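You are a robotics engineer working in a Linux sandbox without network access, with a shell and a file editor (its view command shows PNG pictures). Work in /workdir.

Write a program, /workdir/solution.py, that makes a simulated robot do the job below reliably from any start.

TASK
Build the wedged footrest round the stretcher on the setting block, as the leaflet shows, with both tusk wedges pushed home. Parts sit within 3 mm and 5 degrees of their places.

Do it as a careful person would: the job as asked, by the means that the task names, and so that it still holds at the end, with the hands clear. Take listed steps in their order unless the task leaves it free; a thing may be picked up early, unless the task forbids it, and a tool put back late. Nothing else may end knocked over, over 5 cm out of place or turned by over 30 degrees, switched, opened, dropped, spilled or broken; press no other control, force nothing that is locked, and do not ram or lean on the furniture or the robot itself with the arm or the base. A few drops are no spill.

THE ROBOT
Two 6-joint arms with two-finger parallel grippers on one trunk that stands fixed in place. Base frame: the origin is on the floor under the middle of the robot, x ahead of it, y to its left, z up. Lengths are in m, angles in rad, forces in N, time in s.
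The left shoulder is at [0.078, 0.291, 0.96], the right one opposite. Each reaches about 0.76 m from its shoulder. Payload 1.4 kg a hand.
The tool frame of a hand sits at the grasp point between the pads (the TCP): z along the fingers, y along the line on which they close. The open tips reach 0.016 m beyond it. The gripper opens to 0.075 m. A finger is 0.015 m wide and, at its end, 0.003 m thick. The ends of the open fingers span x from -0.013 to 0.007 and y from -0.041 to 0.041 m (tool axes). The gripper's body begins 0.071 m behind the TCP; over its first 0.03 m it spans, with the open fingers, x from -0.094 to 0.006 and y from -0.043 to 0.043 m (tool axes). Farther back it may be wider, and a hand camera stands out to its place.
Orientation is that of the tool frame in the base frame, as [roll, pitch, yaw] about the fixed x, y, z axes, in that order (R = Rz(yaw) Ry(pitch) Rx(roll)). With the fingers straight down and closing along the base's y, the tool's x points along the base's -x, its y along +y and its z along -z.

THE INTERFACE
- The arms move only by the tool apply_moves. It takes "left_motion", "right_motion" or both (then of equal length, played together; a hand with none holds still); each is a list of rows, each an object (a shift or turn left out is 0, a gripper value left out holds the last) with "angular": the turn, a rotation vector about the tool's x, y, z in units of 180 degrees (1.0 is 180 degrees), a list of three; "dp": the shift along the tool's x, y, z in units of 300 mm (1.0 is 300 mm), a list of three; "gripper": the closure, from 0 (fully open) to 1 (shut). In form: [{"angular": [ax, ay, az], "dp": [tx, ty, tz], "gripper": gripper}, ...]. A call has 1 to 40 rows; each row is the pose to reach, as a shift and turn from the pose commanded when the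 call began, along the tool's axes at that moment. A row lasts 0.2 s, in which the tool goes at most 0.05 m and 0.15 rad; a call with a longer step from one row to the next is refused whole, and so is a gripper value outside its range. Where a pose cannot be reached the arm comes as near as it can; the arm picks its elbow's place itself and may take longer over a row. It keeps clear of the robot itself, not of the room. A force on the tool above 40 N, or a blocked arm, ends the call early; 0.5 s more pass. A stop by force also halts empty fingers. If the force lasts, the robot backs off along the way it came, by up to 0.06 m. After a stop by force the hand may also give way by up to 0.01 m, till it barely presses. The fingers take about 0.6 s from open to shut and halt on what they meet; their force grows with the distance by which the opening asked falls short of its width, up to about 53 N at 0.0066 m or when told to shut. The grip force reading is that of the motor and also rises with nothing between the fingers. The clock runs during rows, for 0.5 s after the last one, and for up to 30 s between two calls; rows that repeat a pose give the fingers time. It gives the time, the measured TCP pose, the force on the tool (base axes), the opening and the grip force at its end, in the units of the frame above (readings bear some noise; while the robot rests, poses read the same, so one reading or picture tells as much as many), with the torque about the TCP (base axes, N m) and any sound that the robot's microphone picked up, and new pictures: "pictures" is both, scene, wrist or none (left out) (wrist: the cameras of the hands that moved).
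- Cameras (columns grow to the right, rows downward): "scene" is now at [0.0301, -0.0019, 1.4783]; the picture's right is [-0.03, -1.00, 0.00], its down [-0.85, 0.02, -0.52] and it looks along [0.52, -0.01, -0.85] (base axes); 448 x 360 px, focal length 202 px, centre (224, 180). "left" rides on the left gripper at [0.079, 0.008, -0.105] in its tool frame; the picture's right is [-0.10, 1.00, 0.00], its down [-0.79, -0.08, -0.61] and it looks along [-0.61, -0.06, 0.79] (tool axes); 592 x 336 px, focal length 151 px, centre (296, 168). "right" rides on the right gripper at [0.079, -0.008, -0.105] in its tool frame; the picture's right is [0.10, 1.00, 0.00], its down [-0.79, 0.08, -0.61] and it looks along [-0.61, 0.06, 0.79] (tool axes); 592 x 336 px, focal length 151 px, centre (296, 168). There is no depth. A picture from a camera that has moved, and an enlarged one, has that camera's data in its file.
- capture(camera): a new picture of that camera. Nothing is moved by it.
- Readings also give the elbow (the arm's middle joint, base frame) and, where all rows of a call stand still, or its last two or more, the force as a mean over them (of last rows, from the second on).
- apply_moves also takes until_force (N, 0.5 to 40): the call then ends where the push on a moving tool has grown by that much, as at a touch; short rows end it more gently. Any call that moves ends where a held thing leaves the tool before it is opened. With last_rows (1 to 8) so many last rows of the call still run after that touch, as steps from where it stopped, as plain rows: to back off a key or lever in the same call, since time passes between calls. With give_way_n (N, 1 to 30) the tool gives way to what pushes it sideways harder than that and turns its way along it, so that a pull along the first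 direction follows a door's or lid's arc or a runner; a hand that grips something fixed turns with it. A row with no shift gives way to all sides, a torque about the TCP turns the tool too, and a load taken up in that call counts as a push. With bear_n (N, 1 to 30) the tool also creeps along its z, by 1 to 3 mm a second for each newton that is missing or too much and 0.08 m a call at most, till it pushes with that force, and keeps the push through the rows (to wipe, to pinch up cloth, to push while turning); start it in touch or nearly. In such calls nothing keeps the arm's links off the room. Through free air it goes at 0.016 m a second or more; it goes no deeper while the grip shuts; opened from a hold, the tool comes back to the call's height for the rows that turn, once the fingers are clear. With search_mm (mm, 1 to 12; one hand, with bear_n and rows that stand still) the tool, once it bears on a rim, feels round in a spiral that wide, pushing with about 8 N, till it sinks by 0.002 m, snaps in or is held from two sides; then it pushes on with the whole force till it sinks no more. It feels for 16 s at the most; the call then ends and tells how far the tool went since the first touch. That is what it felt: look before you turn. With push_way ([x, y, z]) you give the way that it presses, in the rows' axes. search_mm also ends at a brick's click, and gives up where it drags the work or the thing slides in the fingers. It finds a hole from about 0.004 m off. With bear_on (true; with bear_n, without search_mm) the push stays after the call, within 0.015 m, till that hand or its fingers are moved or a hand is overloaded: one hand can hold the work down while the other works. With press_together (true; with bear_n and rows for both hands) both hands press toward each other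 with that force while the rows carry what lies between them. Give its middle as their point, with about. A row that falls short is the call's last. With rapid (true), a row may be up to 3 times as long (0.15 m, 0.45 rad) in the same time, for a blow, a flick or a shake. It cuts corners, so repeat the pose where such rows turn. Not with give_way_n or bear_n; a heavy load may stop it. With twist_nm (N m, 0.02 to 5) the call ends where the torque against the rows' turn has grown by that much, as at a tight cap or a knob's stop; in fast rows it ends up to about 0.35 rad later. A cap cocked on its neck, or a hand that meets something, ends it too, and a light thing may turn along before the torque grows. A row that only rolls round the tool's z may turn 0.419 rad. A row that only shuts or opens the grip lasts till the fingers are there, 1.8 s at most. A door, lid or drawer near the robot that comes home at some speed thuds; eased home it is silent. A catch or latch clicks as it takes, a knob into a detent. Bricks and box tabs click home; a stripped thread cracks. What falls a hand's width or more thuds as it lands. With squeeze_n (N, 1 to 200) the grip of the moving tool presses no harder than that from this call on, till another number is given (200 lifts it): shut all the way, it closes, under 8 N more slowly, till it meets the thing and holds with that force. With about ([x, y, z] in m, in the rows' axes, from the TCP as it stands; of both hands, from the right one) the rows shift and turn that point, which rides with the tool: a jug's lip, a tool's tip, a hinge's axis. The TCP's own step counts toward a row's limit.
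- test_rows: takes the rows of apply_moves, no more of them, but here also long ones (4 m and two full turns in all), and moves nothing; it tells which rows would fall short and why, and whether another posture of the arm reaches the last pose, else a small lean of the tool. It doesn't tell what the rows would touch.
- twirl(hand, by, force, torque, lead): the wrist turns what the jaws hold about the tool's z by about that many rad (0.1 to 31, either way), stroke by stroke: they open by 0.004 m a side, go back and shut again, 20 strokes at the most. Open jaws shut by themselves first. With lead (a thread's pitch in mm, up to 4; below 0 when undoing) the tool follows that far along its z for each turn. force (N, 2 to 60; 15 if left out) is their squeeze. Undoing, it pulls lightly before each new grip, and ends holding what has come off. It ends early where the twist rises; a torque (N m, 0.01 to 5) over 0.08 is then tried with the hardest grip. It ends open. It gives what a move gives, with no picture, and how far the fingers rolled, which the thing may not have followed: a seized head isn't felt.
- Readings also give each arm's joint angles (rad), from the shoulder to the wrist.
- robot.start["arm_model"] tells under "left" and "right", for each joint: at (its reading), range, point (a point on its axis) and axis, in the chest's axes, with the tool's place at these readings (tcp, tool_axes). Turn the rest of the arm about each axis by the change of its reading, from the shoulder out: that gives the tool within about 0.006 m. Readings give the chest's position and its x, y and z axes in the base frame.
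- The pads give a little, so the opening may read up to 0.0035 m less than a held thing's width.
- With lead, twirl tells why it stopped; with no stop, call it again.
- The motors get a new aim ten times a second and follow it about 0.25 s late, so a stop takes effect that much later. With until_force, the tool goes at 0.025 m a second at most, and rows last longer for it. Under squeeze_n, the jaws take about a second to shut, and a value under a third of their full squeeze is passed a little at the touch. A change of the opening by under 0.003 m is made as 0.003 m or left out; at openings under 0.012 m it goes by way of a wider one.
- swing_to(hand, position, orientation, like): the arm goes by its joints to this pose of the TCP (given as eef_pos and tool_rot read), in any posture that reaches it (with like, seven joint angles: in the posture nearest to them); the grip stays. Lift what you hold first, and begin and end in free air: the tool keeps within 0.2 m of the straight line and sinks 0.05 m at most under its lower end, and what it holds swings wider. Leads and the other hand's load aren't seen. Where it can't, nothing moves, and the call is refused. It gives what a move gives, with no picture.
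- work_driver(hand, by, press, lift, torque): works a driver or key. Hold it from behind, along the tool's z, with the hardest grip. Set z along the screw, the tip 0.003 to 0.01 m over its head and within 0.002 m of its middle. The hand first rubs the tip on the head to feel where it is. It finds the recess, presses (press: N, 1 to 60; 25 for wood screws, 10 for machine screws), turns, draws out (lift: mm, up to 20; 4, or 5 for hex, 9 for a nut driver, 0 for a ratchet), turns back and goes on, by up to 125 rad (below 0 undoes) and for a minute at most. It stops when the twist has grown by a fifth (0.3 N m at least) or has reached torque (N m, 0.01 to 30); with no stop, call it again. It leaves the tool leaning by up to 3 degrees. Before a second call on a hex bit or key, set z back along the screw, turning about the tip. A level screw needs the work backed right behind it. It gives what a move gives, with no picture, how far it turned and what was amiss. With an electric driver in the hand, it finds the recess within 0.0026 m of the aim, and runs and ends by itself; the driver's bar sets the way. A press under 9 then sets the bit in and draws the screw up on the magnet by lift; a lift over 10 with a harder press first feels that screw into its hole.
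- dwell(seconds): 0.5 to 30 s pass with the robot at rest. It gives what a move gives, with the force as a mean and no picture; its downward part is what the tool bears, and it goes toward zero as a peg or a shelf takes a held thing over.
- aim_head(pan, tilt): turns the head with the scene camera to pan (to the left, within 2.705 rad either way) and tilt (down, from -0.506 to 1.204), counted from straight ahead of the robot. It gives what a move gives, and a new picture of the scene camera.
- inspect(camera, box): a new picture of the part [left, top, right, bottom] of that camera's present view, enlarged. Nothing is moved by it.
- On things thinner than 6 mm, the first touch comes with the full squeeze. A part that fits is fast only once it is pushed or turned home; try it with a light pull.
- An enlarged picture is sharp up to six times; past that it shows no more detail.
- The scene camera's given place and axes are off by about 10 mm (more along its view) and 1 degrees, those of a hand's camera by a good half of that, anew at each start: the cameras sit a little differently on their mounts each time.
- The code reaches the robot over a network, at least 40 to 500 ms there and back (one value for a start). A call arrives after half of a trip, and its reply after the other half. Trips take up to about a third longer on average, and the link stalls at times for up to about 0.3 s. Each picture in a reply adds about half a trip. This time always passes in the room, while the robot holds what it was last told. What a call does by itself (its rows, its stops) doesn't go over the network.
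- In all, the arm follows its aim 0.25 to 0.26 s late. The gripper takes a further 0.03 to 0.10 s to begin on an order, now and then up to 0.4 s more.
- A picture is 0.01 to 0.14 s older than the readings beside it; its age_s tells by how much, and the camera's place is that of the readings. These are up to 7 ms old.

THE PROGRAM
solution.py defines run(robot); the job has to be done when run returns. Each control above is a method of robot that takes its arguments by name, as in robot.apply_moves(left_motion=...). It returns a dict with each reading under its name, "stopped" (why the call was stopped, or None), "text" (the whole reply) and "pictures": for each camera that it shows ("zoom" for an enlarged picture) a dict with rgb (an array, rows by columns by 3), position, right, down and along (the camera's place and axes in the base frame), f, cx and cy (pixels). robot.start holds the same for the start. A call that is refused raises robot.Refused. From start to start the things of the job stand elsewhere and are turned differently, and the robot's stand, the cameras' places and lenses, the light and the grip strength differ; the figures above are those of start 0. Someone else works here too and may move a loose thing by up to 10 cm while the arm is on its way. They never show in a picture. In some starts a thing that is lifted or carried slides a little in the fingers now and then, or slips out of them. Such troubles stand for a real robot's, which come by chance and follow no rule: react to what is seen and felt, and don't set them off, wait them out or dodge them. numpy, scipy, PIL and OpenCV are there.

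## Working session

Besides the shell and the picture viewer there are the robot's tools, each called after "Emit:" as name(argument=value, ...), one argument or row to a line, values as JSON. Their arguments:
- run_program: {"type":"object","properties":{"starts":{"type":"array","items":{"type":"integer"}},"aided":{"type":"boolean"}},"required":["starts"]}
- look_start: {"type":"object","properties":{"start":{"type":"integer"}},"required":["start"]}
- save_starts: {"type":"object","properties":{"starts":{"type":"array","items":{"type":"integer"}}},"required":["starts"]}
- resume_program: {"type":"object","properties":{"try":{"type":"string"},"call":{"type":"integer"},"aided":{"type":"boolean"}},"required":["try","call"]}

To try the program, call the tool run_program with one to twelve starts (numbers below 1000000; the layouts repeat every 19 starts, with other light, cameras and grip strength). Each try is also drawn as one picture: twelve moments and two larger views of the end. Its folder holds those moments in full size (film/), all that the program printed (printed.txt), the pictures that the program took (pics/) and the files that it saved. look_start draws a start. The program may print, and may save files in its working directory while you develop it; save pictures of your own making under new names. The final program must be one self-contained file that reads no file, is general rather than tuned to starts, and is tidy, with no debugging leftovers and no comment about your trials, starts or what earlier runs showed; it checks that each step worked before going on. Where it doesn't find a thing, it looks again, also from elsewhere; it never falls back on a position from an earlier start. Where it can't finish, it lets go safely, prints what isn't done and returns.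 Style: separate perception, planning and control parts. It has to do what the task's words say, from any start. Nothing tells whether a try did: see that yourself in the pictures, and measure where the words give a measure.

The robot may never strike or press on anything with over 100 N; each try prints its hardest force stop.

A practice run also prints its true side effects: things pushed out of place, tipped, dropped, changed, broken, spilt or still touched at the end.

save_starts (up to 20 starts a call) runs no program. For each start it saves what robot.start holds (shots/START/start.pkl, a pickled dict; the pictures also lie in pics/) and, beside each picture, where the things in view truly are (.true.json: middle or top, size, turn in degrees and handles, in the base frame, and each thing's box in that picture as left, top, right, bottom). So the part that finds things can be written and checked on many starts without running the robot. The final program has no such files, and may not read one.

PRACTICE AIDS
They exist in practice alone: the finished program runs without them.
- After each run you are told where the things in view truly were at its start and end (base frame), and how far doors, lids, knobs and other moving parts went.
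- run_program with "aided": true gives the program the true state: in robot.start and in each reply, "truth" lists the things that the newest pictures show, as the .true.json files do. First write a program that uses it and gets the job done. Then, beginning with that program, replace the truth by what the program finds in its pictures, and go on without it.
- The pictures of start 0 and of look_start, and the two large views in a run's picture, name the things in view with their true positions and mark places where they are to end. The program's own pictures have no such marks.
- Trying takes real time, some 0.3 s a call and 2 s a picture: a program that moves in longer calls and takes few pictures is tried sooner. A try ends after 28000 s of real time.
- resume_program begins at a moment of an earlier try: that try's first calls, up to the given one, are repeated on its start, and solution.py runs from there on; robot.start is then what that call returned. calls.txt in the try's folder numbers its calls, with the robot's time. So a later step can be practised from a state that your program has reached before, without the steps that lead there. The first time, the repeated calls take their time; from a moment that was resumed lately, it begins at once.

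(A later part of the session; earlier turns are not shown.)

```bash
cd /workdir && cat src/d_fit.py src/e_survey.py
```

```text
# ======================================================================================
# Perception: fitting shapes to the edges in pictures
# ======================================================================================

class Frame:
    """A pose that may ride on another frame and may carry a shape."""

    def __init__(self, local, shape=None, parent=None, name=""):
        self.local, self.shape, self.parent, self.name = np.array(local, float), shape, parent, name

    @property
    def world(self):
        return self.local if self.parent is None else self.parent.world @ self.local

    def attach(self, parent):
        """Ride on another frame from now on, staying where it is."""
        world = self.world
        self.parent, self.local = parent, world if parent is None else inverse(parent.world) @ world

    @contextlib.contextmanager
    def imagined(self, local, parent):
        kept, self.local, self.parent = (self.local, self.parent), local, parent
        yield
        self.local, self.parent = kept

    def rides_on(self, other):
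        return self is other or (self.parent is not None and self.parent.rides_on(other))


class Part(Frame):
    def __init__(self, kind, local, parent=None):
        super().__init__(local, kind.shape, parent, kind.name)
        self.kind = kind


def spread(shift, turn, axes=np.eye(3), about=(0, 0, 0)):
    """A frame's uncertainty, as columns of steps: mm along and degrees about the given axes."""
    shifts, turns = axes * np.broadcast_to(shift, 3) * MM, axes * np.broadcast_to(turn, 3) * DEG
    columns = np.block([[shifts, np.cross(about, turns.T).T], [np.zeros((3, 3)), turns]])
    return columns[:, np.abs(columns).sum(axis=0) > 0]


def hidden_by(thing, eye, points, margin=-0.4 * MM):
    """Which of the points the thing's solids hide from the eye."""
    back = inverse(thing.world)
    eye, points = apply(back, eye), apply(back, points)
    hidden = np.zeros(len(points), bool)
    low, high = np.minimum(points.min(axis=0), eye), np.maximum(points.max(axis=0), eye)
    if np.any((low > thing.shape.high + 2 * MM) | (high < thing.shape.low - 2 * MM)):
        return hidden
    for planes in thing.shape.solids:
        at_eye = planes[:, :3] @ eye + planes[:, 3] - margin
        slope = points @ planes[:, :3].T + planes[:, 3] - margin - at_eye
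        crossing = -at_eye / np.where(np.abs(slope) < 1e-12, 1e-12, slope)
        enters = np.where(slope < 0, crossing, 0).max(axis=1)
        leaves = np.where(slope >= 0, crossing, 1).min(axis=1)
        hidden |= np.maximum(enters, 0) < np.minimum(leaves, 1)
    return hidden


def gaps(points, things, far=40 * MM):
    """About how far each point is from the nearest of the things, up to far."""
    flat = points.reshape(-1, 3)
    result = np.full(len(flat), far)
    low, high = flat.min(axis=0) - far, flat.max(axis=0) + far
    for thing in things:
        world = thing.world
        corners = apply(world, thing.shape.box_corners())
        if np.any((corners.min(axis=0) > high) | (corners.max(axis=0) < low)):
            continue
        local = apply(inverse(world), flat)
        near = np.flatnonzero(np.all((local > thing.shape.low - far) & (local < thing.shape.high + far), axis=1))
        for planes in thing.shape.solids if len(near) else ():
            result[near] = np.minimum(result[near], (local[near] @ planes[:, :3].T + planes[:, 3]).max(axis=1))
    return result.reshape(points.shape[:-1])


def camera_pose(picture):
    return pose(picture["position"], squared(np.array([picture["right"], picture["down"], picture["along"]]).T))


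class View:
    """A picture with the frame of the camera that took it."""

    BINS, FINEST = 8, 0.25 * MM

    def __init__(self, picture, camera, screens=()):
        self.rgb = np.ascontiguousarray(picture["rgb"][..., :3], np.uint8)
        self.focal, self.centre = picture["f"], np.array([picture["cx"], picture["cy"]]) - 0.5
        self.camera, self.screens = camera, list(screens)
        self.size = np.array(self.rgb.shape[1::-1])
        self.tone = cv2.GaussianBlur(np.log(self.rgb.astype(np.float32) + 25), (0, 0), 0.7)
        self.edge_maps = {}

    def project(self, points):
        seen = apply(inverse(self.camera.world), points)
        depth = seen[..., 2]
        return self.centre + self.focal * seen[..., :2] / np.maximum(depth, 1e-3)[..., None], depth

    def coarseness(self, depth):
        """How many pixels count as one: close by, they are finer than the shapes are known."""
        return np.maximum(1, self.focal * self.FINEST / np.maximum(depth, 0.01))

    def contains(self, pixels, depth, border=3):
        return (depth > 0.02) & np.all((pixels > border) & (pixels < self.size - 1 - border), axis=-1)

    def sample(self, image, pixels):
        pixels = np.asarray(pixels, np.float32)
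        return cv2.remap(image, pixels[..., 0], pixels[..., 1], cv2.INTER_LINEAR, borderMode=cv2.BORDER_REPLICATE)

    def edge_map(self, reach):
        """For each direction, how near each pixel lies to a sharp edge that runs that way."""
        if reach not in self.edge_maps:
            along_u, along_v = (cv2.Sobel(self.tone, -1, *order, scale=1 / 8) for order in ((1, 0), (0, 1)))
            uu, vv, uv = (along_u ** 2).sum(2), (along_v ** 2).sum(2), (along_u * along_v).sum(2)
            strength = np.sqrt(uu + vv)
            strength = strength ** 2 / (strength ** 2 + 0.06 ** 2)
            norm = np.hypot(uu - vv, 2 * uv) + 1e-9
            maps = []
            for angle in np.arange(self.BINS) * 2 * np.pi / self.BINS:
                match = (np.cos(angle) * (uu - vv) + np.sin(angle) * 2 * uv) / norm
                sharp = (strength * np.maximum(match, 0) ** 4).astype(np.float32)
                wide = cv2.dilate(sharp, np.ones((2 * (reach // 2) + 1,) * 2, np.uint8))
                maps.append(cv2.GaussianBlur(wide, (0, 0), max(0.6, reach / 2)))
            self.edge_maps[reach] = np.array(maps)
        return self.edge_maps[reach]

    def edges_of(self, thing, others, pitch):
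        """The thing's edge points that show here, about pitch pixels apart, as rows of Shape.samples."""
        world, eye = thing.world, self.camera.world[:3, 3]
        samples = thing.shape.samples
        sight = unit(apply(inverse(world), eye) - samples[:, :3])
        facing = np.c_[(sight * samples[:, 6:9]).sum(1), (sight * samples[:, 9:12]).sum(1)]
        shown = np.where(samples[:, 12] == OUTLINE_ONLY, facing.prod(axis=1) < 0, facing.max(axis=1) > 0.06)
        shown &= (samples[:, 12] != RIM) | (facing[:, 0] > 0.15)
        samples = samples[shown]
        points = apply(world, samples[:, :3])
        pixels, depth = self.project(points)
        ahead, _ = self.project(points + samples[:, 3:6] @ world[:3, :3].T * Shape.SPACING)
        length = np.linalg.norm(ahead - pixels, axis=1) * self.contains(pixels, depth)
        length *= np.where(samples[:, 12] == RIM, 2, 1) / self.coarseness(depth)
        count = np.floor(np.cumsum(length) / pitch)
        chosen = np.diff(count, prepend=0) > 0
        samples, points = samples[chosen], points[chosen]
        for other in [*others, *self.screens]:
            if len(points) and other.shape is not None:
                margin = 1.0 * MM if other in self.screens and other is not thing else -0.4 * MM
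                clear = ~hidden_by(other, eye, points, margin)
                samples, points = samples[clear], points[clear]
        return samples


class Edges:
    """Some edge points of one thing in one view, and the picture's edges found near them."""

    def __init__(self, view, thing, samples):
        self.view, self.thing, self.samples = view, thing, samples
        self.locate()

    def locate(self):
        world = self.thing.world
        self.points = apply(world, self.samples[:, :3])
        self.pixels, self.depth = self.view.project(self.points)
        camera = self.view.camera.world[:3, :3]
        ratio = (self.pixels - self.view.centre) / self.view.focal
        scale = self.view.focal / np.maximum(self.depth, 0.01)
        self.gain = (camera.T[None, :2] - ratio[:, :, None] * camera[:, 2]) * scale[:, None, None]
        along = unit(np.einsum("nij,nj->ni", self.gain, self.samples[:, 3:6] @ world[:3, :3].T))
        self.across = np.c_[-along[:, 1], along[:, 0]]

    def jacobian(self, unknowns):
        """How the pixels move with each unknown."""
        blocks = []
        for frame, columns in unknowns.items():
            sign = int(self.thing.rides_on(frame)) - int(self.view.camera.rides_on(frame))
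            if not sign:
                blocks.append(np.zeros((len(self.points), 2, columns.shape[1])))
                continue
            axes = np.eye(3) if frame.parent is None else frame.parent.world[:3, :3]
            lever = np.cross((self.points - frame.world[:3, 3])[:, None], self.gain)
            blocks.append(sign * (self.gain @ axes @ columns[:3] + lever @ axes @ columns[3:]))
        return np.concatenate(blocks, axis=2)

    def scores(self, unknowns, steps, reach, thinning):
        """How near the points come to edges of their own direction, after each of the steps."""
        gain = self.jacobian(unknowns)[::thinning].astype(np.float32)
        pixels = self.pixels[::thinning, :, None] + gain @ steps.T.astype(np.float32) + 0.5
        u, v = (np.clip(pixels[:, axis], 0, self.view.size[axis] - 1).astype(int) for axis in (0, 1))
        angle = np.arctan2(self.across[::thinning, 1], self.across[::thinning, 0])
        bins = np.round(angle / np.pi * View.BINS).astype(int) % View.BINS
        return self.view.edge_map(reach)[bins[:, None], v, u]

    def search(self, reach, count=3):
        """Find the strongest steps in tone across each edge point, within reach pixels."""
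        offsets, coarse = np.arange(-reach - 2, reach + 3), self.view.coarseness(self.depth)[:, None]
        line = self.pixels[:, None] + offsets[:, None] * (coarse * self.across)[:, None]
        along = (coarse * np.c_[self.across[:, 1], -self.across[:, 0]])[:, None]
        tone = sum(self.view.sample(self.view.tone, line + side * along) for side in (-1.5, 0, 1.5)) / 3
        slope = (tone[:, 2:] - tone[:, :-2]) / 2
        strength = np.linalg.norm(slope, axis=2)
        inward = np.einsum("nij,nj->ni", self.gain, self.samples[:, 9:12] @ self.thing.world[:3, :3].T)
        darker = slope.sum(axis=2) * np.sign((inward * self.across).sum(axis=1))[:, None] < 0
        strength *= np.where((self.samples[:, 12:] == RIM) & ~darker, 0.3, 1)
        before, middle, after = strength[:, :-2], strength[:, 1:-1], strength[:, 2:]
        peaks = np.where((middle >= before) & (middle > after), middle, 0)
        best = np.argsort(-peaks, axis=1)[:, :count]
        pick = lambda table: np.take_along_axis(table, best, axis=1)
        fine = 0.5 * (pick(after) - pick(before)) / np.maximum(2 * pick(middle) - pick(before) - pick(after), 1e-6)
        self.normal = self.across / coarse
        self.found = best - reach + np.clip(fine, -0.5, 0.5) + (self.pixels * self.normal).sum(axis=1)[:, None]
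        self.trust = pick(peaks) ** 2 / (pick(peaks) ** 2 + 0.04 ** 2)

    def misses(self, width):
        """For each point: how far off the matching edge lies, and the weight of that match."""
        offsets = self.found - (self.pixels * self.normal).sum(axis=1)[:, None]
        weights = self.trust * np.exp(-0.5 * (offsets / width) ** 2)
        total = weights.sum(axis=1)
        return (weights * offsets).sum(axis=1) / (total + 1e-9), total / (total + 0.25)


class Fit:
    """Moves the unknown frames, each within its spread, until the things' edges lie on the pictures' edges."""

    PIXEL_NOISE = 1.5
    REACHES = (32, 24, 16, 12, 9, 6, 4, 3, 2)

    def __init__(self, views, things, unknowns, others=(), pitch=6):
        self.views, self.things, self.unknowns, self.pitch = views, list(things), unknowns, pitch
        self.others = self.things + [other for other in others if other not in self.things]
        self.starts = {frame: frame.local.copy() for frame in unknowns}
        self.state = np.zeros(sum(columns.shape[1] for columns in unknowns.values()))
        self.covariance = np.eye(len(self.state))
        self.edges = []

    def part_of(self, frame):
        first = 0
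        for other, columns in self.unknowns.items():
            if other is frame:
                return slice(first, first + columns.shape[1])
            first += columns.shape[1]

    def set(self, state):
        self.state = state
        for frame, columns in self.unknowns.items():
            frame.local = stepped(self.starts[frame], columns @ state[self.part_of(frame)])

    def undo(self):
        self.set(np.zeros_like(self.state))

    def gather(self, pitch, things):
        pairs = ((view, thing, view.edges_of(thing, self.others, pitch)) for view in self.views for thing in things)
        self.edges = [Edges(*pair) for pair in pairs if len(pair[2])]
        return bool(self.edges)

    def explore(self, frames, count=1500):
        """A wide search for these frames: draw many poses, keep those that meet most edges, and narrow down."""
        random, indices = np.random.default_rng(0), np.arange(len(self.state))
        active = np.concatenate([indices[self.part_of(frame)] for frame in frames])
        unknowns = {frame: self.unknowns[frame] for frame in frames}
        things = [thing for thing in self.things if any(thing.rides_on(frame) != view.camera.rides_on(frame)
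                                                        for frame in frames for view in self.views)]
        if not self.gather(self.pitch * 1.5, things):
            return self
        wander = np.median(np.concatenate([np.linalg.norm(edges.jacobian(unknowns), axis=(1, 2))
                                           for edges in self.edges]))
        scatter = 1.2 * np.eye(len(active))
        for reach in (reach for reach in self.REACHES if reach < 1.3 * wander):
            thinning = max(1, sum(len(edges.samples) for edges in self.edges) // 350)
            steps = random.standard_normal((count, len(active))) @ scatter.T
            steps[0] = 0
            scores = np.vstack([edges.scores(unknowns, steps, reach, thinning) for edges in self.edges])
            score = scores.mean(axis=0) - 0.004 * ((self.state[active] + steps) ** 2).sum(axis=1)
            best = steps[np.argsort(-score)[:count // 50]]
            scatter = np.linalg.cholesky(1.5 * np.atleast_2d(np.cov(best.T)) + 0.02 * scatter @ scatter.T)
            self.set(self.state + np.eye(len(indices))[:, active] @ best[:3].mean(axis=0))
            if not self.gather(self.pitch * 1.5, things):
                break
        return self

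    def refine(self, reaches=(8, 4, 3)):
        for reach in reaches:
            if not self.gather(self.pitch, self.things):
                break
            for edges in self.edges:
                edges.search(reach)
            for width in np.geomspace(reach / 2, max(0.9, reach / 5), 4):
                normal, pull = np.eye(len(self.state)), -self.state
                for edges in self.edges:
                    gain = np.einsum("ni,nik->nk", edges.normal, edges.jacobian(self.unknowns))
                    offsets, weights = edges.misses(width)
                    weighted = gain.T * weights / max(self.PIXEL_NOISE, width) ** 2
                    normal, pull = normal + weighted @ gain, pull + weighted @ offsets
                self.covariance = np.linalg.inv(normal)
                self.set(self.state + self.covariance @ pull)
                for edges in self.edges:
                    edges.locate()
        return self

    def support(self, thing=None):
        """The share of edge points that lie on a picture's edge, and how many points there are.

        The few edges across a long thing count for more than the many along it.
        """
        chosen = [edges for edges in self.edges if thing in (None, edges.thing)]
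        if not chosen:
            return 0.0, 0
        met = np.concatenate([edges.misses(1.2)[1] for edges in chosen]) > 0.45
        ways = np.concatenate([np.abs(edges.samples[:, 3:6]).argmax(axis=1) for edges in chosen])
        return float(np.average(met, weights=np.bincount(ways)[ways] ** -0.6)), len(met)

    def doubt(self, frame):
        """The standard deviations of the frame's shift (m) and turn (rad) that are left."""
        columns, part = self.unknowns[frame], self.part_of(frame)
        return np.sqrt(np.diag(columns @ self.covariance[part, part] @ columns.T))


# ======================================================================================
# Perception: a map of the table from the scene camera
# ======================================================================================

class TableMap:
    """The table as from straight above, put together from a whole view and enlarged tiles of it."""

    CELL = 3 * MM
    XS, YS = np.arange(0.09, 0.9, CELL), np.arange(-0.8, 0.75, CELL)

    def __init__(self, whole, tiles):
        self.whole, self.tiles = whole, tiles
        self.layers, self.gains, self.bare = {}, [1.0], None
        for tile in tiles:
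            (first, _), (second, inside) = (self.project(view, TABLE) for view in (whole, tile))
            self.gains.append(np.median(first[inside] / second[inside], axis=0))
        self.table_colour, self.plain = self.find_table()
        self.top = cv2.fillConvexPoly(np.zeros_like(self.plain), cv2.convexHull(cv2.findNonZero(self.plain)), 1) > 0

    def points(self, height):
        return np.stack(np.broadcast_arrays(self.XS[:, None], self.YS, height), axis=-1)

    def cells(self, points):
        """Column and row in the map."""
        return (np.asarray(points)[..., 1::-1] - (self.YS[0], self.XS[0])) / self.CELL

    def project(self, view, height):
        pixels, depth = view.project(self.points(height))
        return view.sample(view.rgb, pixels).astype(np.float32) + 5, view.contains(pixels, depth, 0)

    def colours(self, height):
        if height not in self.layers:
            self.layers[height] = np.zeros((len(self.XS), len(self.YS), 3), np.float32)
            for view, gain in zip([self.whole, *self.tiles], self.gains):
                colours, inside = self.project(view, height)
                self.layers[height][inside] = (colours * gain)[inside]
        return self.layers[height]

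    def find_table(self):
        """The table's colour, which changes smoothly with the light, and the cells in which it shows."""
        tone = np.log(cv2.GaussianBlur(self.colours(TABLE), (0, 0), 1) + 1)
        x, y, _ = np.moveaxis(self.points(TABLE), -1, 0)
        terms = np.stack([x ** 0, x, y], axis=-1)
        middle = (np.abs(x - 0.5) < 0.17) & (np.abs(y) < 0.45) & (tone.min(axis=2) > 1)
        plain = middle & (tone.sum(axis=2) < np.percentile(tone.sum(axis=2)[middle], 60))
        for _ in range(3):
            smooth = terms @ np.linalg.lstsq(terms[plain][::7], tone[plain][::7], rcond=None)[0]
            off = tone - smooth
            alike = (np.abs(off.mean(axis=2) + 0.05) < 0.25) & (np.abs(off[..., 0] - off[..., 2]) < 0.12)
            alike = cv2.morphologyEx(alike.astype(np.uint8), cv2.MORPH_OPEN, np.ones((5, 5)))
            labels = cv2.connectedComponents(alike, connectivity=4)[1]
            plain = np.isin(labels, labels[middle & (labels > 0)])
        return np.exp(smooth), plain.astype(np.uint8)

    def wood(self, height):
        """From 0 to 1: how much each cell looks like wood, which is paler than the table or, in shade, yellower."""
        off = np.log((self.colours(height) + 1) / self.table_colour)
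        return np.clip(np.maximum((off.mean(axis=2) - 0.17) / 0.15, (off @ (0.5, 0.5, -1) - 0.07) / 0.1), 0, 1)

    def covered(self, things, height):
        """The cells in which these things show."""
        mask, eye = np.zeros((len(self.XS), len(self.YS)), np.uint8), self.whole.camera.world[:3, 3]
        for thing in things:
            sights = apply(thing.world, thing.shape.skin) - eye
            points = eye + sights * ((height - eye[2]) / np.minimum(sights[:, 2:], -0.05))
            cv2.fillConvexPoly(mask, cv2.convexHull(np.round(self.cells(points)).astype(np.int32)), 1)
        return mask > 0

    def mark_bare(self, parts):
        """For each cell, how far it is from where the table isn't seen to be bare. The parts don't count."""
        free = self.plain | cv2.dilate(self.covered(parts, TABLE).astype(np.uint8), np.ones((11, 11)))
        free = cv2.morphologyEx(free, cv2.MORPH_CLOSE, np.ones((5, 5))) * self.top
        self.bare = cv2.distanceTransform(np.pad(free[1:-1, 1:-1], 1), cv2.DIST_L2, 3) * self.CELL

    def candidates(self, kind, rest, known, count):
        """The likeliest poses for a part that lies as in the rest pose: pale inside its outline and dark round it."""
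        corners = apply(rest, kind.shape.box_corners())
        half, (low, high) = corners[:, :2].max(axis=0), (corners[:, 2].min(), corners[:, 2].max())
        heights = (low + 0.2 * (high - low), high)
        layers = [np.where(self.covered(known, height), 0.5, self.wood(height)) for height in heights]
        footprint = np.where(self.top, np.minimum(*layers), 0.3).astype(np.float32)
        span = np.arange(-int(np.hypot(*half) / self.CELL) - 5, int(np.hypot(*half) / self.CELL) + 6) * self.CELL
        yaws = np.linspace(0, np.pi, int(np.pi * half.max() / (5 * MM)), endpoint=False)
        best, best_yaw = np.full(footprint.shape, -1.0), np.zeros(footprint.shape)
        for yaw in yaws:
            local = np.stack(np.broadcast_arrays(span[:, None], span), axis=-1) @ rotation(yaw * Z)[:2, :2]
            beyond = np.abs(local) - half
            inside, band = beyond.max(axis=2) < 0, np.abs(beyond.max(axis=2) - 7 * MM) < 4 * MM
            ends = band & (beyond[..., np.argmin(half)] < 3 * MM)
            kernel = inside / inside.sum() - 0.75 * band / band.sum() - 0.25 * ends / ends.sum()
            score = cv2.filter2D(footprint, -1, kernel.astype(np.float32))
            best, best_yaw = np.maximum(best, score), np.where(score > best, yaw, best_yaw)
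        found = []
        while len(found) < count and best.max() > 0.2:
            row, column = np.unravel_index(np.argmax(best), best.shape)
            found.append(upright((self.XS[row], self.YS[column], 0), best_yaw[row, column]) @ rest)
            reach = (int(0.3 * half.max() / self.CELL), 5)
            cv2.ellipse(best, (int(column), int(row)), reach[::1 if half[0] > half[1] else -1],
                        90 - best_yaw[row, column] / DEG, 0, 360, -1, -1)
        return found

    def find_leaflets(self):
        """The leaflets, as wedges that rise backward from the near edges of the large white patches."""
        ratio = self.colours(TABLE) / self.table_colour
        white = ((ratio[..., 2] > 1.45) & (ratio[..., 2] > 1.17 * ratio[..., 0])).astype(np.uint8)
        white = cv2.morphologyEx(white, cv2.MORPH_OPEN, np.ones((2, 2)))
        white = cv2.morphologyEx(white * (self.XS[:, None] > 0.4), cv2.MORPH_CLOSE, np.ones((7, 7)))
        found = []
        for outline in cv2.findContours(white, cv2.RETR_EXTERNAL, cv2.CHAIN_APPROX_SIMPLE)[0]:
            if cv2.contourArea(outline) * self.CELL ** 2 > 0.015:
                hull = cv2.approxPolyDP(cv2.convexHull(outline), 3, True)[:, 0, ::-1] * self.CELL + (self.XS[0], self.YS[0])
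                edges = [(start, end) for start, end in zip(hull, np.roll(hull, 1, axis=0)) if abs(unit(end - start)[1]) > 0.7]
                start, end = max(edges, key=lambda edge: abs(edge[1][1] - edge[0][1]) - (edge[0][0] + edge[1][0]))
                half = np.linalg.norm(end - start) / 2 / MM + 20
                profile = ((0, 0), (95, 275), (200, 275), (200, 0))
                shape = Shape(grain=100).add_solid([(x, y, z) for x, z in profile for y in (-half, half)])
                yaw = wrapped(np.arctan2(*(end - start)[::-1]) - np.pi / 2, np.pi)
                found.append(Frame(upright((*(start + end) / 2, TABLE), yaw), shape, name="leaflet"))
        return found


def find_parts(table, missing, everything):
    """Look on the map for the missing parts, the clearest first: each find helps to tell the rest apart.

    What rides on a part is looked for along with it. Returns the parts that are still missing.
    """
    missing = list(missing)
    for count, width, least in ((6, 1, 0.9), (10, 1.5, 0.88), (20, 2, 0.85), (36, 2, 0.8)):
        known = [thing for thing in everything if not any(thing.rides_on(part) for part in missing)]
        trials = []
        for part in {part.kind: part for part in missing}.values():
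            group = [thing for thing in everything if thing.rides_on(part)]
            loose = spread((5 * width, 5 * width, 3), (0.5, 0.5, width * 0.35 / np.ptp(part.shape.skin)))
            for place in table.candidates(part.kind, pose(part.kind.lies_at * Z), known, count):
                for half_turns in range(1 + (len(group) > 1)):
                    part.local = turned_about(place, place[:3, 3], half_turns * np.pi * Z)
                    fit = Fit(table.tiles, group, {part: loose}, known).explore([part], 600).refine((5, 3))
                    share, points = fit.support()
                    trials.append((share * min(1, points / 60), part.kind, part.local))
        for share, kind, place in sorted(trials, key=lambda trial: -trial[0]):
            part = next((part for part in missing if part.kind is kind), None)
            if part and share > least and gaps(apply(place, kind.shape.skin), known).min() > -4 * MM:
                sight = place[:3, 3] - table.whole.camera.world[:3, 3]
                part.local = upright(place[:3, 3] + sight * (kind.lies_at - place[2, 3]) / sight[2], yaw_of(place))
                missing.remove(part)
                known += [thing for thing in everything if thing.rides_on(part)]
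    return missing
```

```bash
cd /workdir && cat src/k_kin.py src/l_arm.py
```

```text
# ======================================================================================
# Control: the arms' kinematics
# ======================================================================================

def axis_turns(axis, angles):
    """Turns about the x, y or z axis (0, 1, 2), as 4 by 4 poses, for an array of angles."""
    angles = np.asarray(angles, float)
    first, second = (axis + 1) % 3, (axis + 2) % 3
    result = np.tile(np.eye(4), angles.shape + (1, 1))
    result[..., first, first] = result[..., second, second] = np.cos(angles)
    result[..., second, first], result[..., first, second] = np.sin(angles), -np.sin(angles)
    return result


class Chain:
    """One arm: it swings about the vertical, bends three times in that plane, then leans and rolls the hand."""

    AXES = (2, 1, 1, 1, 0, 2)
    READINGS = [0, 1, 3, 4, 5, 6]

    def __init__(self, start, side):
        model = start["arm_model"][side]
        points, axes = (np.array(model[key])[self.READINGS] for key in ("point", "axis"))
        tool = pose(model["tcp"], squared(np.array(model["tool_axes"]).T))
        wrist = points[5] + axes[5] * ((points[4] - points[5]) @ axes[5])
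        foot = np.r_[points[0, :2], points[1, 2]]
        chest = pose(start["chest position"], squared(np.array(start["chest axes"]).T))
        self.base = chest @ pose(foot)
        lengths = np.linalg.norm(np.diff([foot, *points[1:4], wrist], axis=0), axis=1)
        self.links = [pose(lengths[0] * X), *(pose(length * Z) for length in lengths[1:]), np.eye(4),
                      pose(-apply(inverse(tool), wrist))]
        self.lengths = lengths
        self.ranges = np.tile([-np.inf, np.inf], (6, 1))
        self.start_tool = chest @ tool
        angles, _ = self.solve(self.start_tool)
        own_axes = self.joint_axes(angles)[1] @ chest[:3, :3]
        self.signs = np.sign((own_axes * axes).sum(axis=1))
        self.zeros = angles - self.signs * np.array(model["at"])[self.READINGS]
        self.ranges = np.sort(self.zeros[:, None] + self.signs[:, None] * np.array(model["range"])[self.READINGS])

    def frames(self, angles):
        """The frames at the six joints and of the tool, for one set of angles or an array of them."""
        angles, frame, result = np.asarray(angles, float), self.base, []
        for joint, (axis, link) in enumerate(zip(self.AXES, self.links)):
            result.append(frame @ axis_turns(axis, angles[..., joint]))
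            frame = result[-1] @ link
        return np.stack(result + [frame], axis=-3)

    def tool(self, angles):
        return self.frames(angles)[..., 6, :, :]

    def joint_axes(self, angles):
        frames = self.frames(angles)
        axes = np.stack([frames[..., joint, :3, axis] for joint, axis in enumerate(self.AXES)], axis=-2)
        return frames[..., :6, :3, 3], axes, frames[..., 6, :, :]

    def jacobian(self, angles):
        points, axes, tool = self.joint_axes(angles)
        return np.vstack([np.cross(axes, tool[:3, 3] - points).T, axes.T])

    def room(self, angles):
        """How far (rad) the angles are from the nearest limit or from a straight elbow."""
        limits = np.minimum(angles - self.ranges[:, 0], self.ranges[:, 1] - angles).min(axis=-1)
        return np.minimum(limits, angles[..., 2] / 2)

    def solve(self, tools):
        """The angles for these tool poses, and their room; below 0 is out of reach."""
        hand = inverse(self.base) @ tools @ inverse(self.links[5])
        wrist, along = hand[..., :3, 3], hand[..., :3, 2]
        offset, upper, fore, last = self.lengths
        swing = np.arctan2(wrist[..., 1], wrist[..., 0])
        outward = along[..., 0] * np.cos(swing) + along[..., 1] * np.sin(swing)
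        sideways = along[..., 1] * np.cos(swing) - along[..., 0] * np.sin(swing)
        pitch = np.arctan2(outward, along[..., 2]) % (2 * np.pi)
        out = np.hypot(wrist[..., 0], wrist[..., 1]) - offset - last * np.sin(pitch)
        up = wrist[..., 2] - last * np.cos(pitch)
        cosine = (out ** 2 + up ** 2 - upper ** 2 - fore ** 2) / (2 * upper * fore)
        elbow = np.arccos(np.clip(cosine, -1, 1))
        shoulder = np.arctan2(out, up) - np.arctan2(fore * np.sin(elbow), upper + fore * np.cos(elbow))
        lean = -np.arcsin(np.clip(sideways, -1, 1))
        rest = np.swapaxes(axis_turns(2, swing) @ axis_turns(1, pitch) @ axis_turns(0, lean), -1, -2) @ hand
        roll = np.arctan2(rest[..., 1, 0], rest[..., 0, 0])
        angles = np.stack([swing, shoulder, elbow, pitch - shoulder - elbow, lean, roll], axis=-1)
        return angles, np.where(cosine > 1, 1 - cosine, self.room(angles))

    def from_reading(self, reading):
        return self.zeros + self.signs * np.array(reading)[self.READINGS]


# ======================================================================================
# Control: the soft arms
# ======================================================================================

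FULL_OPENING = 75 * MM
POINTING_DOWN = np.diag([-1.0, 1.0, -1.0])
FREE, LEVEL, HELD = np.ones(6), np.array([1, 1, 0, 1, 1, 1]), np.zeros(6)


def hand_turn(yaw, tilt):
    """Fingers down and closing across the yaw; a positive tilt lowers the camera's side of the hand."""
    return rotation(yaw * Z) @ rotation(-tilt * Y) @ POINTING_DOWN


class Trouble(Exception):
    """A step did not go as planned."""


class Arm:
    """An arm's readings, its command, and where its hand truly is.

    The readings are off in a way that the pictures reveal bit by bit. The state that describes it holds
    six joint offsets, a shift and a lean of the arm's foot, and a shift and a turn of the tool.
    """

    STATE_MEAN = np.r_[np.zeros(6), 7 * MM, 0, -2 * MM, np.zeros(8)]
    STATE_SPREAD = np.r_[np.array([1.0, 1.2, 1.2, 2.0, 1.6, 3.5]) * DEG, np.array([12, 11, 4]) * MM,
                         np.array([0.3, 0.5]) * DEG, np.array([1.5, 1.0, 2.0]) * MM, np.full(3, 0.4 * DEG)]
    SAG = np.array([0, 1.1, 0.5, 3.3, 7.5, 0]) * DEG
    STIFFNESS = np.array([80, 80, 80, 14, 12, 12])
    SHAKE = np.array([9, 16, -13, 14, 12, 10]) * 1e-3
    HAND_MIDDLE = np.array([-0.035, 0, -0.09, 1])

    def __init__(self, start, side):
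        self.side, self.sign = side, 1 if side == "left" else -1
        self.chain = Chain(start, side)
        self.state, self.covariance = self.STATE_MEAN.copy(), np.diag(self.STATE_SPREAD ** 2)
        self.given_mount = inverse(self.chain.start_tool) @ camera_pose(start["pictures"][side])
        self.hand = Frame(np.eye(4), PALM)
        self.camera = Frame(self.given_mount, CAMERA, self.hand)
        self.fingers = {sign: Frame(np.eye(4), shape, self.hand) for sign, shape in FINGERS.items()}
        self.links = [Frame(np.eye(4), shape) for shape in (UPPER_ARM, FOREARM, WRIST)]
        self.rest, self.rest_place, self.lag = np.zeros(6), np.zeros(3), np.zeros(6)
        self.held, self.origin = None, None
        self.read(start)
        self.command, self.anchored = self.reading, False

    def read(self, reply):
        turn = Rotation.from_euler("xyz", reply[self.side + "_tool_rot"]).as_matrix()
        self.opening = reply[self.side + "_grip_width"]
        self.force = np.array(reply[self.side + "_wrist_force"])
        self.sense(pose(reply[self.side + "_eef_pos"], turn))

    def sense(self, reading):
        self.reading, self.angles = reading, self.chain.solve(reading)[0]
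        frames = self.frames(self.angles)
        if np.linalg.norm(frames[6, :3, 3] - self.rest_place) > 0.08:
            self.rest = np.zeros(6)
        self.hand.local = stepped(frames[6], self.rest)
        for link, frame in zip(self.links, frames[1:]):
            link.local = frame
        for sign, finger in self.fingers.items():
            finger.local = pose(sign * self.opening / 2 * Y)

    def grip_parts(self):
        return [self.hand, *self.fingers.values()]

    def all_parts(self):
        return [*self.grip_parts(), self.camera, *self.links]

    def sag(self, angles):
        points, axes, tool = self.chain.joint_axes(angles)
        return -self.SAG * np.cross(axes, (tool @ self.HAND_MIDDLE)[..., None, :3] - points)[..., 2]

    def errors(self, state):
        """What the state does to the arm's foot and to its tool."""
        foot = turned_about(np.eye(4), self.chain.base[:3, 3], np.r_[state[9:11], 0])
        return shifted(foot, state[6:9]), stepped(np.eye(4), state[11:])

    def frames(self, angles, state=None):
        """Where the joints and the tool truly are when the angles are read so."""
        state = self.state if state is None else state
        foot, tool = self.errors(state)
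        frames = foot @ self.chain.frames(angles + state[:6] + self.sag(angles))
        frames[..., 6, :, :] = frames[..., 6, :, :] @ tool
        return frames

    def angles_for(self, tools):
        """The angles to be read when the tool truly is at these poses, and their room."""
        foot, tool = self.errors(self.state)
        true_angles, room = self.chain.solve(inverse(foot) @ tools @ inverse(tool))
        angles = true_angles - self.state[:6]
        for _ in range(2):
            angles = true_angles - self.state[:6] - self.sag(angles)
        return angles, np.minimum(self.chain.room(angles), np.where(room < 0, room, 1))

    def expect(self, slack):
        """Put the hand where the state says; returns its spread and how that ties in with the state."""
        self.hand.local, self.rest = self.frames(self.angles)[6], np.zeros(6)
        gain = np.array([difference(self.frames(self.angles, self.state + 1e-4 * way)[6], self.hand.local)
                         for way in np.eye(len(self.state))]).T / 1e-4
        play = slack * spread(0.7, 0.16, about=-0.08 * self.hand.local[:3, 2])
        columns = np.linalg.cholesky(gain @ self.covariance @ gain.T + play @ play.T)
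        return columns, np.linalg.solve(columns, gain @ self.covariance).T

    def learn(self, fit, ties):
        """Take over what a fit found out about the hand's place."""
        part, seen = fit.part_of(self.hand), self.hand.local
        if ties is not None:
            self.state = self.state + ties @ fit.state[part]
            self.covariance = self.covariance - ties @ (np.eye(6) - fit.covariance[part, part]) @ ties.T
            self.covariance += np.diag((0.015 * self.STATE_SPREAD) ** 2)
        self.rest, self.rest_place = difference(seen, self.frames(self.angles)[6]), seen[:3, 3]

    def aim(self, tool, force=np.zeros(3)):
        """The command that brings the tool truly to this pose, while what it holds pushes with the force."""
        angles, room = self.angles_for(stepped(tool, -self.rest))
        if room < 0:
            raise Trouble(f"the {self.side} arm does not reach that far")
        lever = tool[:3, :3] @ (self.held.local[:3, 3] if self.held else 16 * MM * Z)
        force = force + (self.held.kind.weight * Z if self.held else 0)
        angles = angles + self.chain.jacobian(angles).T @ np.r_[force, np.cross(lever, force)] / self.STIFFNESS
        return self.within_reach(stepped(self.chain.tool(angles), self.lag))

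    def within_reach(self, command):
        angles = self.chain.solve(command)[0]
        low, high = self.chain.ranges.T
        return self.chain.tool(np.clip(angles, np.maximum(low + 0.02, [-9, -9, 0.1, -9, -9, -9]), high - 0.02))

    def miss(self, tool):
        """How far sideways the fingertips, or the lower corners of what they hold, are from their aim."""
        points = apply(self.held.local, self.held.shape.box_corners()[::2]) if self.held else np.array([16 * MM * Z])
        return np.linalg.norm((apply(tool, points) - apply(self.hand.world, points))[:, :2], axis=1).max()


class Rig:
    """The link to the robot. Poses handed to it are true ones unless they are called commands."""

    ROWS, FADE = 40, 5

    def __init__(self, robot):
        self.robot = robot
        self.arms = [Arm(robot.start, side) for side in ("left", "right")]

    def other(self, arm):
        return self.arms[arm is self.arms[0]]

    def call(self, name, **arguments):
        try:
            reply = getattr(self.robot, name)(**arguments)
        except self.robot.Refused as refusal:
            raise Trouble(f"{name} was refused: {refusal}") from refusal
        if "left_eef_pos" in reply:
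            for arm in self.arms:
                arm.read(reply)
        return reply

    def anchor(self, arm):
        """Make the command known exactly, by giving it once as a whole pose."""
        arm.command = arm.within_reach(arm.command)
        like = np.zeros(7)
        like[Chain.READINGS] = (arm.chain.solve(arm.command)[0] - arm.chain.zeros) * arm.chain.signs
        self.call("swing_to", hand=arm.side, position=arm.command[:3, 3].tolist(), like=like.tolist(),
                  orientation=Rotation.from_matrix(arm.command[:3, :3]).as_euler("xyz").tolist())
        arm.anchored = True

    def play(self, commands, opening=None, **options):
        """Run the arms through their lists of commands, one to a row."""
        count = max(map(len, commands.values()))
        for first in range(0, count, self.ROWS):
            motions = {}
            for arm, way in commands.items():
                way = (list(way) + [way[-1]] * count)[first:min(first + self.ROWS, count)]
                steps = inverse(arm.command) @ np.array(way)
                motions[arm.side + "_motion"] = [
                    {"dp": (step[:3, 3] / 0.3).tolist(), "angular": (rotation_vector(step[:3, :3]) / np.pi).tolist(),
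                     **({} if opening is None else {"gripper": float(np.clip(1 - opening / FULL_OPENING, 0, 1))})}
                    for step in steps]
            reply = self.call("apply_moves", **motions, **options)
            short = "out of reach" in reply["text"]
            for arm, way in commands.items():
                arm.command = way[min(first + self.ROWS, len(way)) - 1]
                if reply["stopped"] or short:
                    arm.command, arm.anchored = arm.reading, False
            if reply["stopped"] or short:
                raise Trouble(reply["stopped"] or "the arm fell short of its aim")

    def set_opening(self, arms, opening):
        self.play({arm: [arm.command] * 2 for arm in arms}, opening)

    def glide(self, commands, stride, shake=0.0):
        """Straight to the commands, by stride (m) a row at most.

        A shake of the joints, which dies away at the end, keeps their friction from bending the way.
        """
        steps = [difference(command, arm.command) for arm, command in commands.items()]
        count = int(max(max(np.linalg.norm(step[:3]) / stride, np.linalg.norm(step[3:]) / min(0.1, 6 * stride))
                        for step in steps)) + 1
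        sizes = np.r_[np.ones(count), np.linspace(1, 0.3, self.FADE), 0] if shake else np.zeros(count + 1)
        offsets = np.outer(shake * sizes * (-1) ** np.arange(len(sizes)), Arm.SHAKE)
        ways = {arm: between(arm.command, command, count) + [command] * (len(sizes) - count)
                for arm, command in commands.items()}
        self.play({arm: arm.chain.tool(arm.chain.solve(np.array(way))[0] + offsets) for arm, way in ways.items()})

    def move(self, tools, stride=8 * MM, free=FREE, forces=None, shake=0.0):
        """Straight to the tool poses. Along the free axes, what an arm falls short is made up for next time."""
        self.glide({arm: arm.aim(tool, *([forces[arm]] if forces else [])) for arm, tool in tools.items()}, stride, shake)
        limit = np.r_[np.full(3, 15 * MM), np.full(3, 3 * DEG)]
        for arm, tool in tools.items():
            arm.lag = np.clip(arm.lag + 0.6 * free * difference(tool, arm.hand.world), -limit, limit)

    def travel(self, routes, opening=None):
        """Through lists of joint angles, starting and ending gently."""
        commands = {}
        for arm, route in routes.items():
            if not arm.anchored:
                with contextlib.suppress(Trouble):
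                    self.anchor(arm)
            corners = [arm.chain.solve(arm.command)[0], *route]
            fine = np.vstack([np.linspace(start, end, 30) for start, end in zip(corners, corners[1:])])
            tools = arm.chain.tool(fine)
            steps = np.array([difference(end, start) for start, end in zip(tools, tools[1:])])
            pace = np.maximum(np.linalg.norm(steps[:, :3], axis=1) / 0.044, np.linalg.norm(steps[:, 3:], axis=1) / 0.135)
            rows = np.r_[0, np.cumsum(pace + 1e-6)] * (1.0 if arm.held is None else 1.4)
            count = int(rows[-1]) + 3
            speeds = np.minimum(np.minimum(np.arange(count), np.arange(count)[::-1]) + 1, 3)
            marks = np.cumsum(speeds) / speeds.sum() * rows[-1]
            commands[arm] = list(arm.chain.tool(np.array([np.interp(marks, rows, joint) for joint in fine.T]).T))
            arm.lag = np.zeros(6)
        self.play(commands, opening)
```

```bash
cd /workdir && cat src/m_eyes.py
```

```text
# ======================================================================================
# Perception: looking at the bench
# ======================================================================================

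def corners_of(*things):
    return np.vstack([apply(thing.world, thing.shape.box_corners()) for thing in things])


class Bench:
    """The things on the table, as far as they are known. Fitted parts ride on the stretcher."""

    def __init__(self):
        self.stretcher, self.holder = Part(STRETCHER, np.eye(4)), Part(HOLDER, np.eye(4))
        self.parts = [self.stretcher, self.holder, *(Part(kind, np.eye(4)) for kind in (LEG, RAIL, TREAD) * 2),
                      *(Part(PEG, place, self.holder) for place in IN_HOLDER[PEG]),
                      *(Part(WEDGE, place, self.holder) for place in IN_HOLDER[WEDGE][:2])]
        self.block, self.leaflets, self.table, self.holder_home = Frame(np.eye(4), BLOCK), [], None, None

    def loose(self, kind):
        return [part for part in self.parts if part.kind is kind and not part.rides_on(self.stretcher)]

    def fitted(self, kind):
        return [part for part in self.parts if part.kind is kind and part.parent is self.stretcher]

    def with_riders(self, base):
        return [part for part in self.parts if part.rides_on(base)]

    def things(self):
        return [*self.parts, self.block, *self.leaflets]

    def misfit(self, part, place):
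        """How far the part is off a place given in the stretcher's axes: the distance and the angle."""
        local = inverse(self.stretcher.world) @ part.world
        steps = np.array([difference(local @ symmetry, place) for symmetry in part.kind.symmetries])
        if part.kind is PEG:
            return np.linalg.norm(steps[0, :3]), np.arccos(min(1, abs(local[2, 2])))
        return np.linalg.norm(steps[0, :3]), np.linalg.norm(steps[:, 3:], axis=1).min()

    def occupant(self, seat):
        """The part that is in this seat, well or badly, or None."""
        place = place_of(*seat)
        return next((part for part in self.parts if part.kind is seat[0]
                     and np.all(np.abs(apply(inverse(self.stretcher.world @ place), part.world[:3, 3]))
                                < np.array([52 if part.kind is LEG else 15, 12, 35]) * MM)), None)

    def height_in(self, seat):
        """How far the part in this seat stands over its place."""
        return self.stray_of(seat, place_of(*seat)[:3, 3])[2]

    def is_done(self, seat):
        part = self.occupant(seat)
        if part is None or part.parent is not self.stretcher:
            return False
        sunk = min(self.height_in(seat), 0) if part.kind is WEDGE else 0
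        distance, angle = self.misfit(part, shifted(place_of(*seat), sunk * Z))
        return distance < 2.5 * MM and angle < 5 * DEG

    def is_engaged(self, part):
        """Whether the part is some way down in a seat."""
        return any(self.occupant(seat) is part and self.height_in(seat) < part.kind.gates[-1] - 5 * MM for seat in SEATS)

    def open_seats(self, kind=None):
        return [seat for seat in SEATS if kind in (None, seat[0]) and not self.is_done(seat)]

    def stray_of(self, seat, point):
        """How far a point of the part in this seat is from where it belongs, in the stretcher's axes."""
        place, part = place_of(*seat), self.occupant(seat)
        if part is None:
            raise Trouble(f"a {seat[0].name} has left its place")
        local = inverse(self.stretcher.world) @ part.world
        local = max(local @ part.kind.symmetries, key=lambda local: np.trace(inverse(place) @ local))
        return apply(local @ inverse(place), point) - point

    def entry(self, seat, height):
        """The step from a part's place to where it best meets the parts that take it, as these really stand."""
        kind, end, side = seat
        if kind is WEDGE:
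            gap = end * self.stray_of((LEG, end, 0), np.array([end * 110, 0, 10]) * MM)[0]
            return np.r_[end * (gap + 4.2 * MM * np.clip(height / kind.gates[0], 0, 1)) / 2, np.zeros(5)]
        ends = [end] if end else SIGNS
        across, up = {PEG: (35, 61), RAIL: (52.5, 61), TREAD: (35, 79)}[kind]
        strays = np.array([self.stray_of((PEG, at, side) if kind is TREAD else (LEG, at, 0),
                                         np.array([at * 100, side * across, up]) * MM) for at in ends])
        return np.r_[strays[:, :2].mean(axis=0), 0, 0, 0, (strays[0, 1] - strays[-1, 1]) / 0.2]


class Eyes:
    """Takes pictures and corrects, by them, where the hands and the parts are thought to be."""

    SURE, FEW = 0.8, 8

    def __init__(self, rig, bench):
        self.rig, self.bench = rig, bench
        self.samples = dict(rig.robot.start["pictures"])
        self.head = Frame(camera_pose(self.samples["scene"]))

    def enlarge(self, name, centre, zoom):
        """A picture of the named camera, enlarged round a pixel of its whole view."""
        whole = np.array(self.samples[name]["rgb"].shape[1::-1])
        size = np.round(whole / np.clip(zoom, 1, 6))
        corner = np.round(np.clip(np.array(centre) - size / 2, 0, whole - size))
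        box = [int(value) for value in (*corner, *(corner + size))]
        return self.rig.call("inspect", camera=name, box=box)["pictures"]["zoom"]

    def view_of(self, arm, points, border=12):
        """A view that holds the points, through the arm's camera or, with no arm, the scene camera."""
        name, camera = ("scene", self.head) if arm is None else (arm.side, arm.camera)
        whole = View(self.samples[name], camera)
        pixels = np.clip(whole.project(points)[0], 0, whole.size)
        zoom = (whole.size / (np.ptp(pixels, axis=0) + 2 * border)).min()
        picture = self.enlarge(name, (pixels.min(axis=0) + pixels.max(axis=0)) / 2, zoom)
        screens = [frame for other in self.rig.arms
                   for frame in (other.grip_parts() if other is arm else other.all_parts())]
        return View(picture, camera, screens)

    def calibrate(self, arm):
        """Find how the hand's camera sits, from the open fingers."""
        view = View(self.enlarge(arm.side, (296, 200), 2), arm.camera)
        Fit([view], arm.fingers.values(), {arm.camera: spread(6, 0.6)}).explore([arm.camera]).refine()

    def aim_head(self):
        self.samples["scene"] = self.rig.call("aim_head", pan=0.0, tilt=1.05)["pictures"]["scene"]
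        self.head.local = camera_pose(self.samples["scene"])

    def map_table(self, arm=None):
        """A map of the table through the scene camera or, of its own half, through an arm's camera."""
        columns = (-2, -1, 0, 1) if arm is None else (arm.sign - 1, arm.sign)
        tiles = [self.view_of(arm, np.array(list(itertools.product(xs, 0.33 * np.array([y, y + 1]), (TABLE, 0.8)))), 3)
                 for xs in ((0.15, 0.46), (0.46, 0.8)) for y in columns]
        return TableMap(self.view_of(arm, np.zeros((1, 3)), 1000), tiles)

    def level_head(self, table):
        """All parts lie flat on the table, which tells the scene camera's true height and tilt."""
        unknowns = {part: spread((15, 15, 0), (0, 0, 1.5)) for part in self.bench.parts if part.parent is None}
        for _ in range(3):
            Fit(table.tiles, self.bench.parts, {**unknowns, self.head: spread((4, 4, 12), (1, 1, 0.4))}).refine((6, 4, 3))
            self.review(table, unknowns)

    def review(self, table, parts):
        """Seek each part, with its riders, near its place on the map; returns those that don't show there."""
        missing = []
        for part in parts:
            fit = Fit(table.tiles, self.bench.with_riders(part), {part: self.spread_of(part, 3)}, self.bench.things())
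            share, points = fit.explore([part], 600).refine((5, 3)).support()
            if share < self.SURE and points >= self.FEW:
                fit.undo()
                missing.append(part)
        return missing

    def along_block(self, parts):
        """Where the parts are along the block, by the scene camera alone, which has not moved since the start."""
        block = self.bench.block.world
        things = [thing for part in parts for thing in self.bench.with_riders(part)]
        unknowns = {part: spread((3, 1.5, 0.5), 0.4, (part.local @ inverse(part.world) @ block)[:3, :3]) for part in parts}
        fit = Fit([self.view_of(None, corners_of(*things), 4)], things, unknowns, self.bench.things())
        for part in parts:
            fit.explore([part])
        fit.refine()
        places = np.array([apply(inverse(block), part.world[:3, 3])[0] for part in parts])
        self.last = fit
        fit.undo()
        return places

    def spread_of(self, part, loose=1.0):
        """How far the part may be from where it is thought to be."""
        if part.kind is STRETCHER:
            return spread((1.5 * loose, loose ** 0.5, 0), (0, 0, 0.5 * loose ** 0.5), part.world[:3, :3])
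        if part.parent is None:
            return loose * spread((1.5, 1.5, 0), (0, 0, 0.7 * (part.kind is not PEG)))
        if isinstance(part.parent, Part):
            turns = (1.5, 1.5, 0) if part.kind is PEG else 1.5 if part.kind is WEDGE else 0.4
            return np.hstack([spread(0.6 * np.array([loose ** 0.5, loose ** 0.5, loose]), 0), spread(0, turns) * loose ** 0.7])
        shifts, turns = (0.8 * loose, 0.3, 0.8 * loose), (0.6, 1.0 * loose, 0.4 * (part.kind is not PEG))
        return spread(shifts, turns, about=-part.local[:3, 3])

    def look(self, arm, focus, close=(), doubts=None, slack=1.0, scene=False):
        """Look through the arm's camera at the focus points, and closer at each set of close points.

        doubts tells for some parts how many times looser than usual their places are. If they don't show
        there, they are sought farther off. Returns those of them that are not found, and other parts on the
        table that are plainly gone.
        """
        doubts = {**({arm.held: 1} if arm.held else {}), **(doubts or {})}
        columns, ties = arm.expect(slack)
        unsure = np.linalg.norm(columns[:3]) > 4 * MM
        views = [self.view_of(arm, focus, 300 if unsure else 25)] + [self.view_of(None, focus, 6) for _ in range(scene)]
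        parts = [part for part in self.bench.parts
                 if part in doubts or any(len(view.edges_of(part, [], 20)) > 2 for view in views)]
        fixed = {arm.hand: columns, **({self.head: spread(2, 0.1)} if scene else {})}
        fit = self.match(views, fixed, parts, doubts)
        if close:
            views += [self.view_of(arm, points) for points in close]
            fit.refine()

        def weak(least):
            return [part for part in doubts if fit.support(part)[0] < least and fit.support(part)[1] >= self.FEW]

        def better(cameras, doubts, judged):
            state = fit.state
            fit.undo()
            other = self.match(views, cameras, parts, doubts)
            if sum(other.support(part)[0] - fit.support(part)[0] for part in judged) > 0.04:
                return other
            fit.set(state)
            return fit

        if fit.support()[0] < self.SURE:
            fit = better({**fixed, arm.hand: 2.5 * columns}, doubts, [None])
            fixed = {frame: fit.unknowns[frame] for frame in fixed}
        for widening, enough in ((1.6, 0.95), (3, 0.92), (8, 0.87), (20, self.SURE)):
            if weak(enough):
                fit = better(fixed, {**doubts, **{part: widening * doubts[part] for part in weak(enough)}}, doubts)
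        lost = weak(self.SURE - 0.1) + [part for part in parts if part.parent is None and part not in doubts
                                        and fit.support(part)[0] < 0.45 and fit.support(part)[1] > 40]
        self.last = fit
        if fit.support()[0] < 0.6:
            fit.undo()
            return lost or parts
        if scene:
            self.head.local = fit.starts[self.head]
        arm.learn(fit, ties if slack <= 1 and fit.unknowns[arm.hand] is columns and not lost else None)
        return lost

    def match(self, views, cameras, parts, doubts):
        """Fit the cameras' carriers and the parts to the views."""
        unknowns = {**cameras, **{part: self.spread_of(part, doubts.get(part, 1)) for part in parts}}
        fit = Fit(views, parts, unknowns, self.bench.things())
        fit.explore(list(cameras)[:1] + [part for part in doubts if part.parent is None and doubts[part] < 5])
        for part in doubts:
            if doubts[part] > 1 and (part.parent is not None or doubts[part] >= 5):
                fit.explore([part])
        return fit.refine()
```

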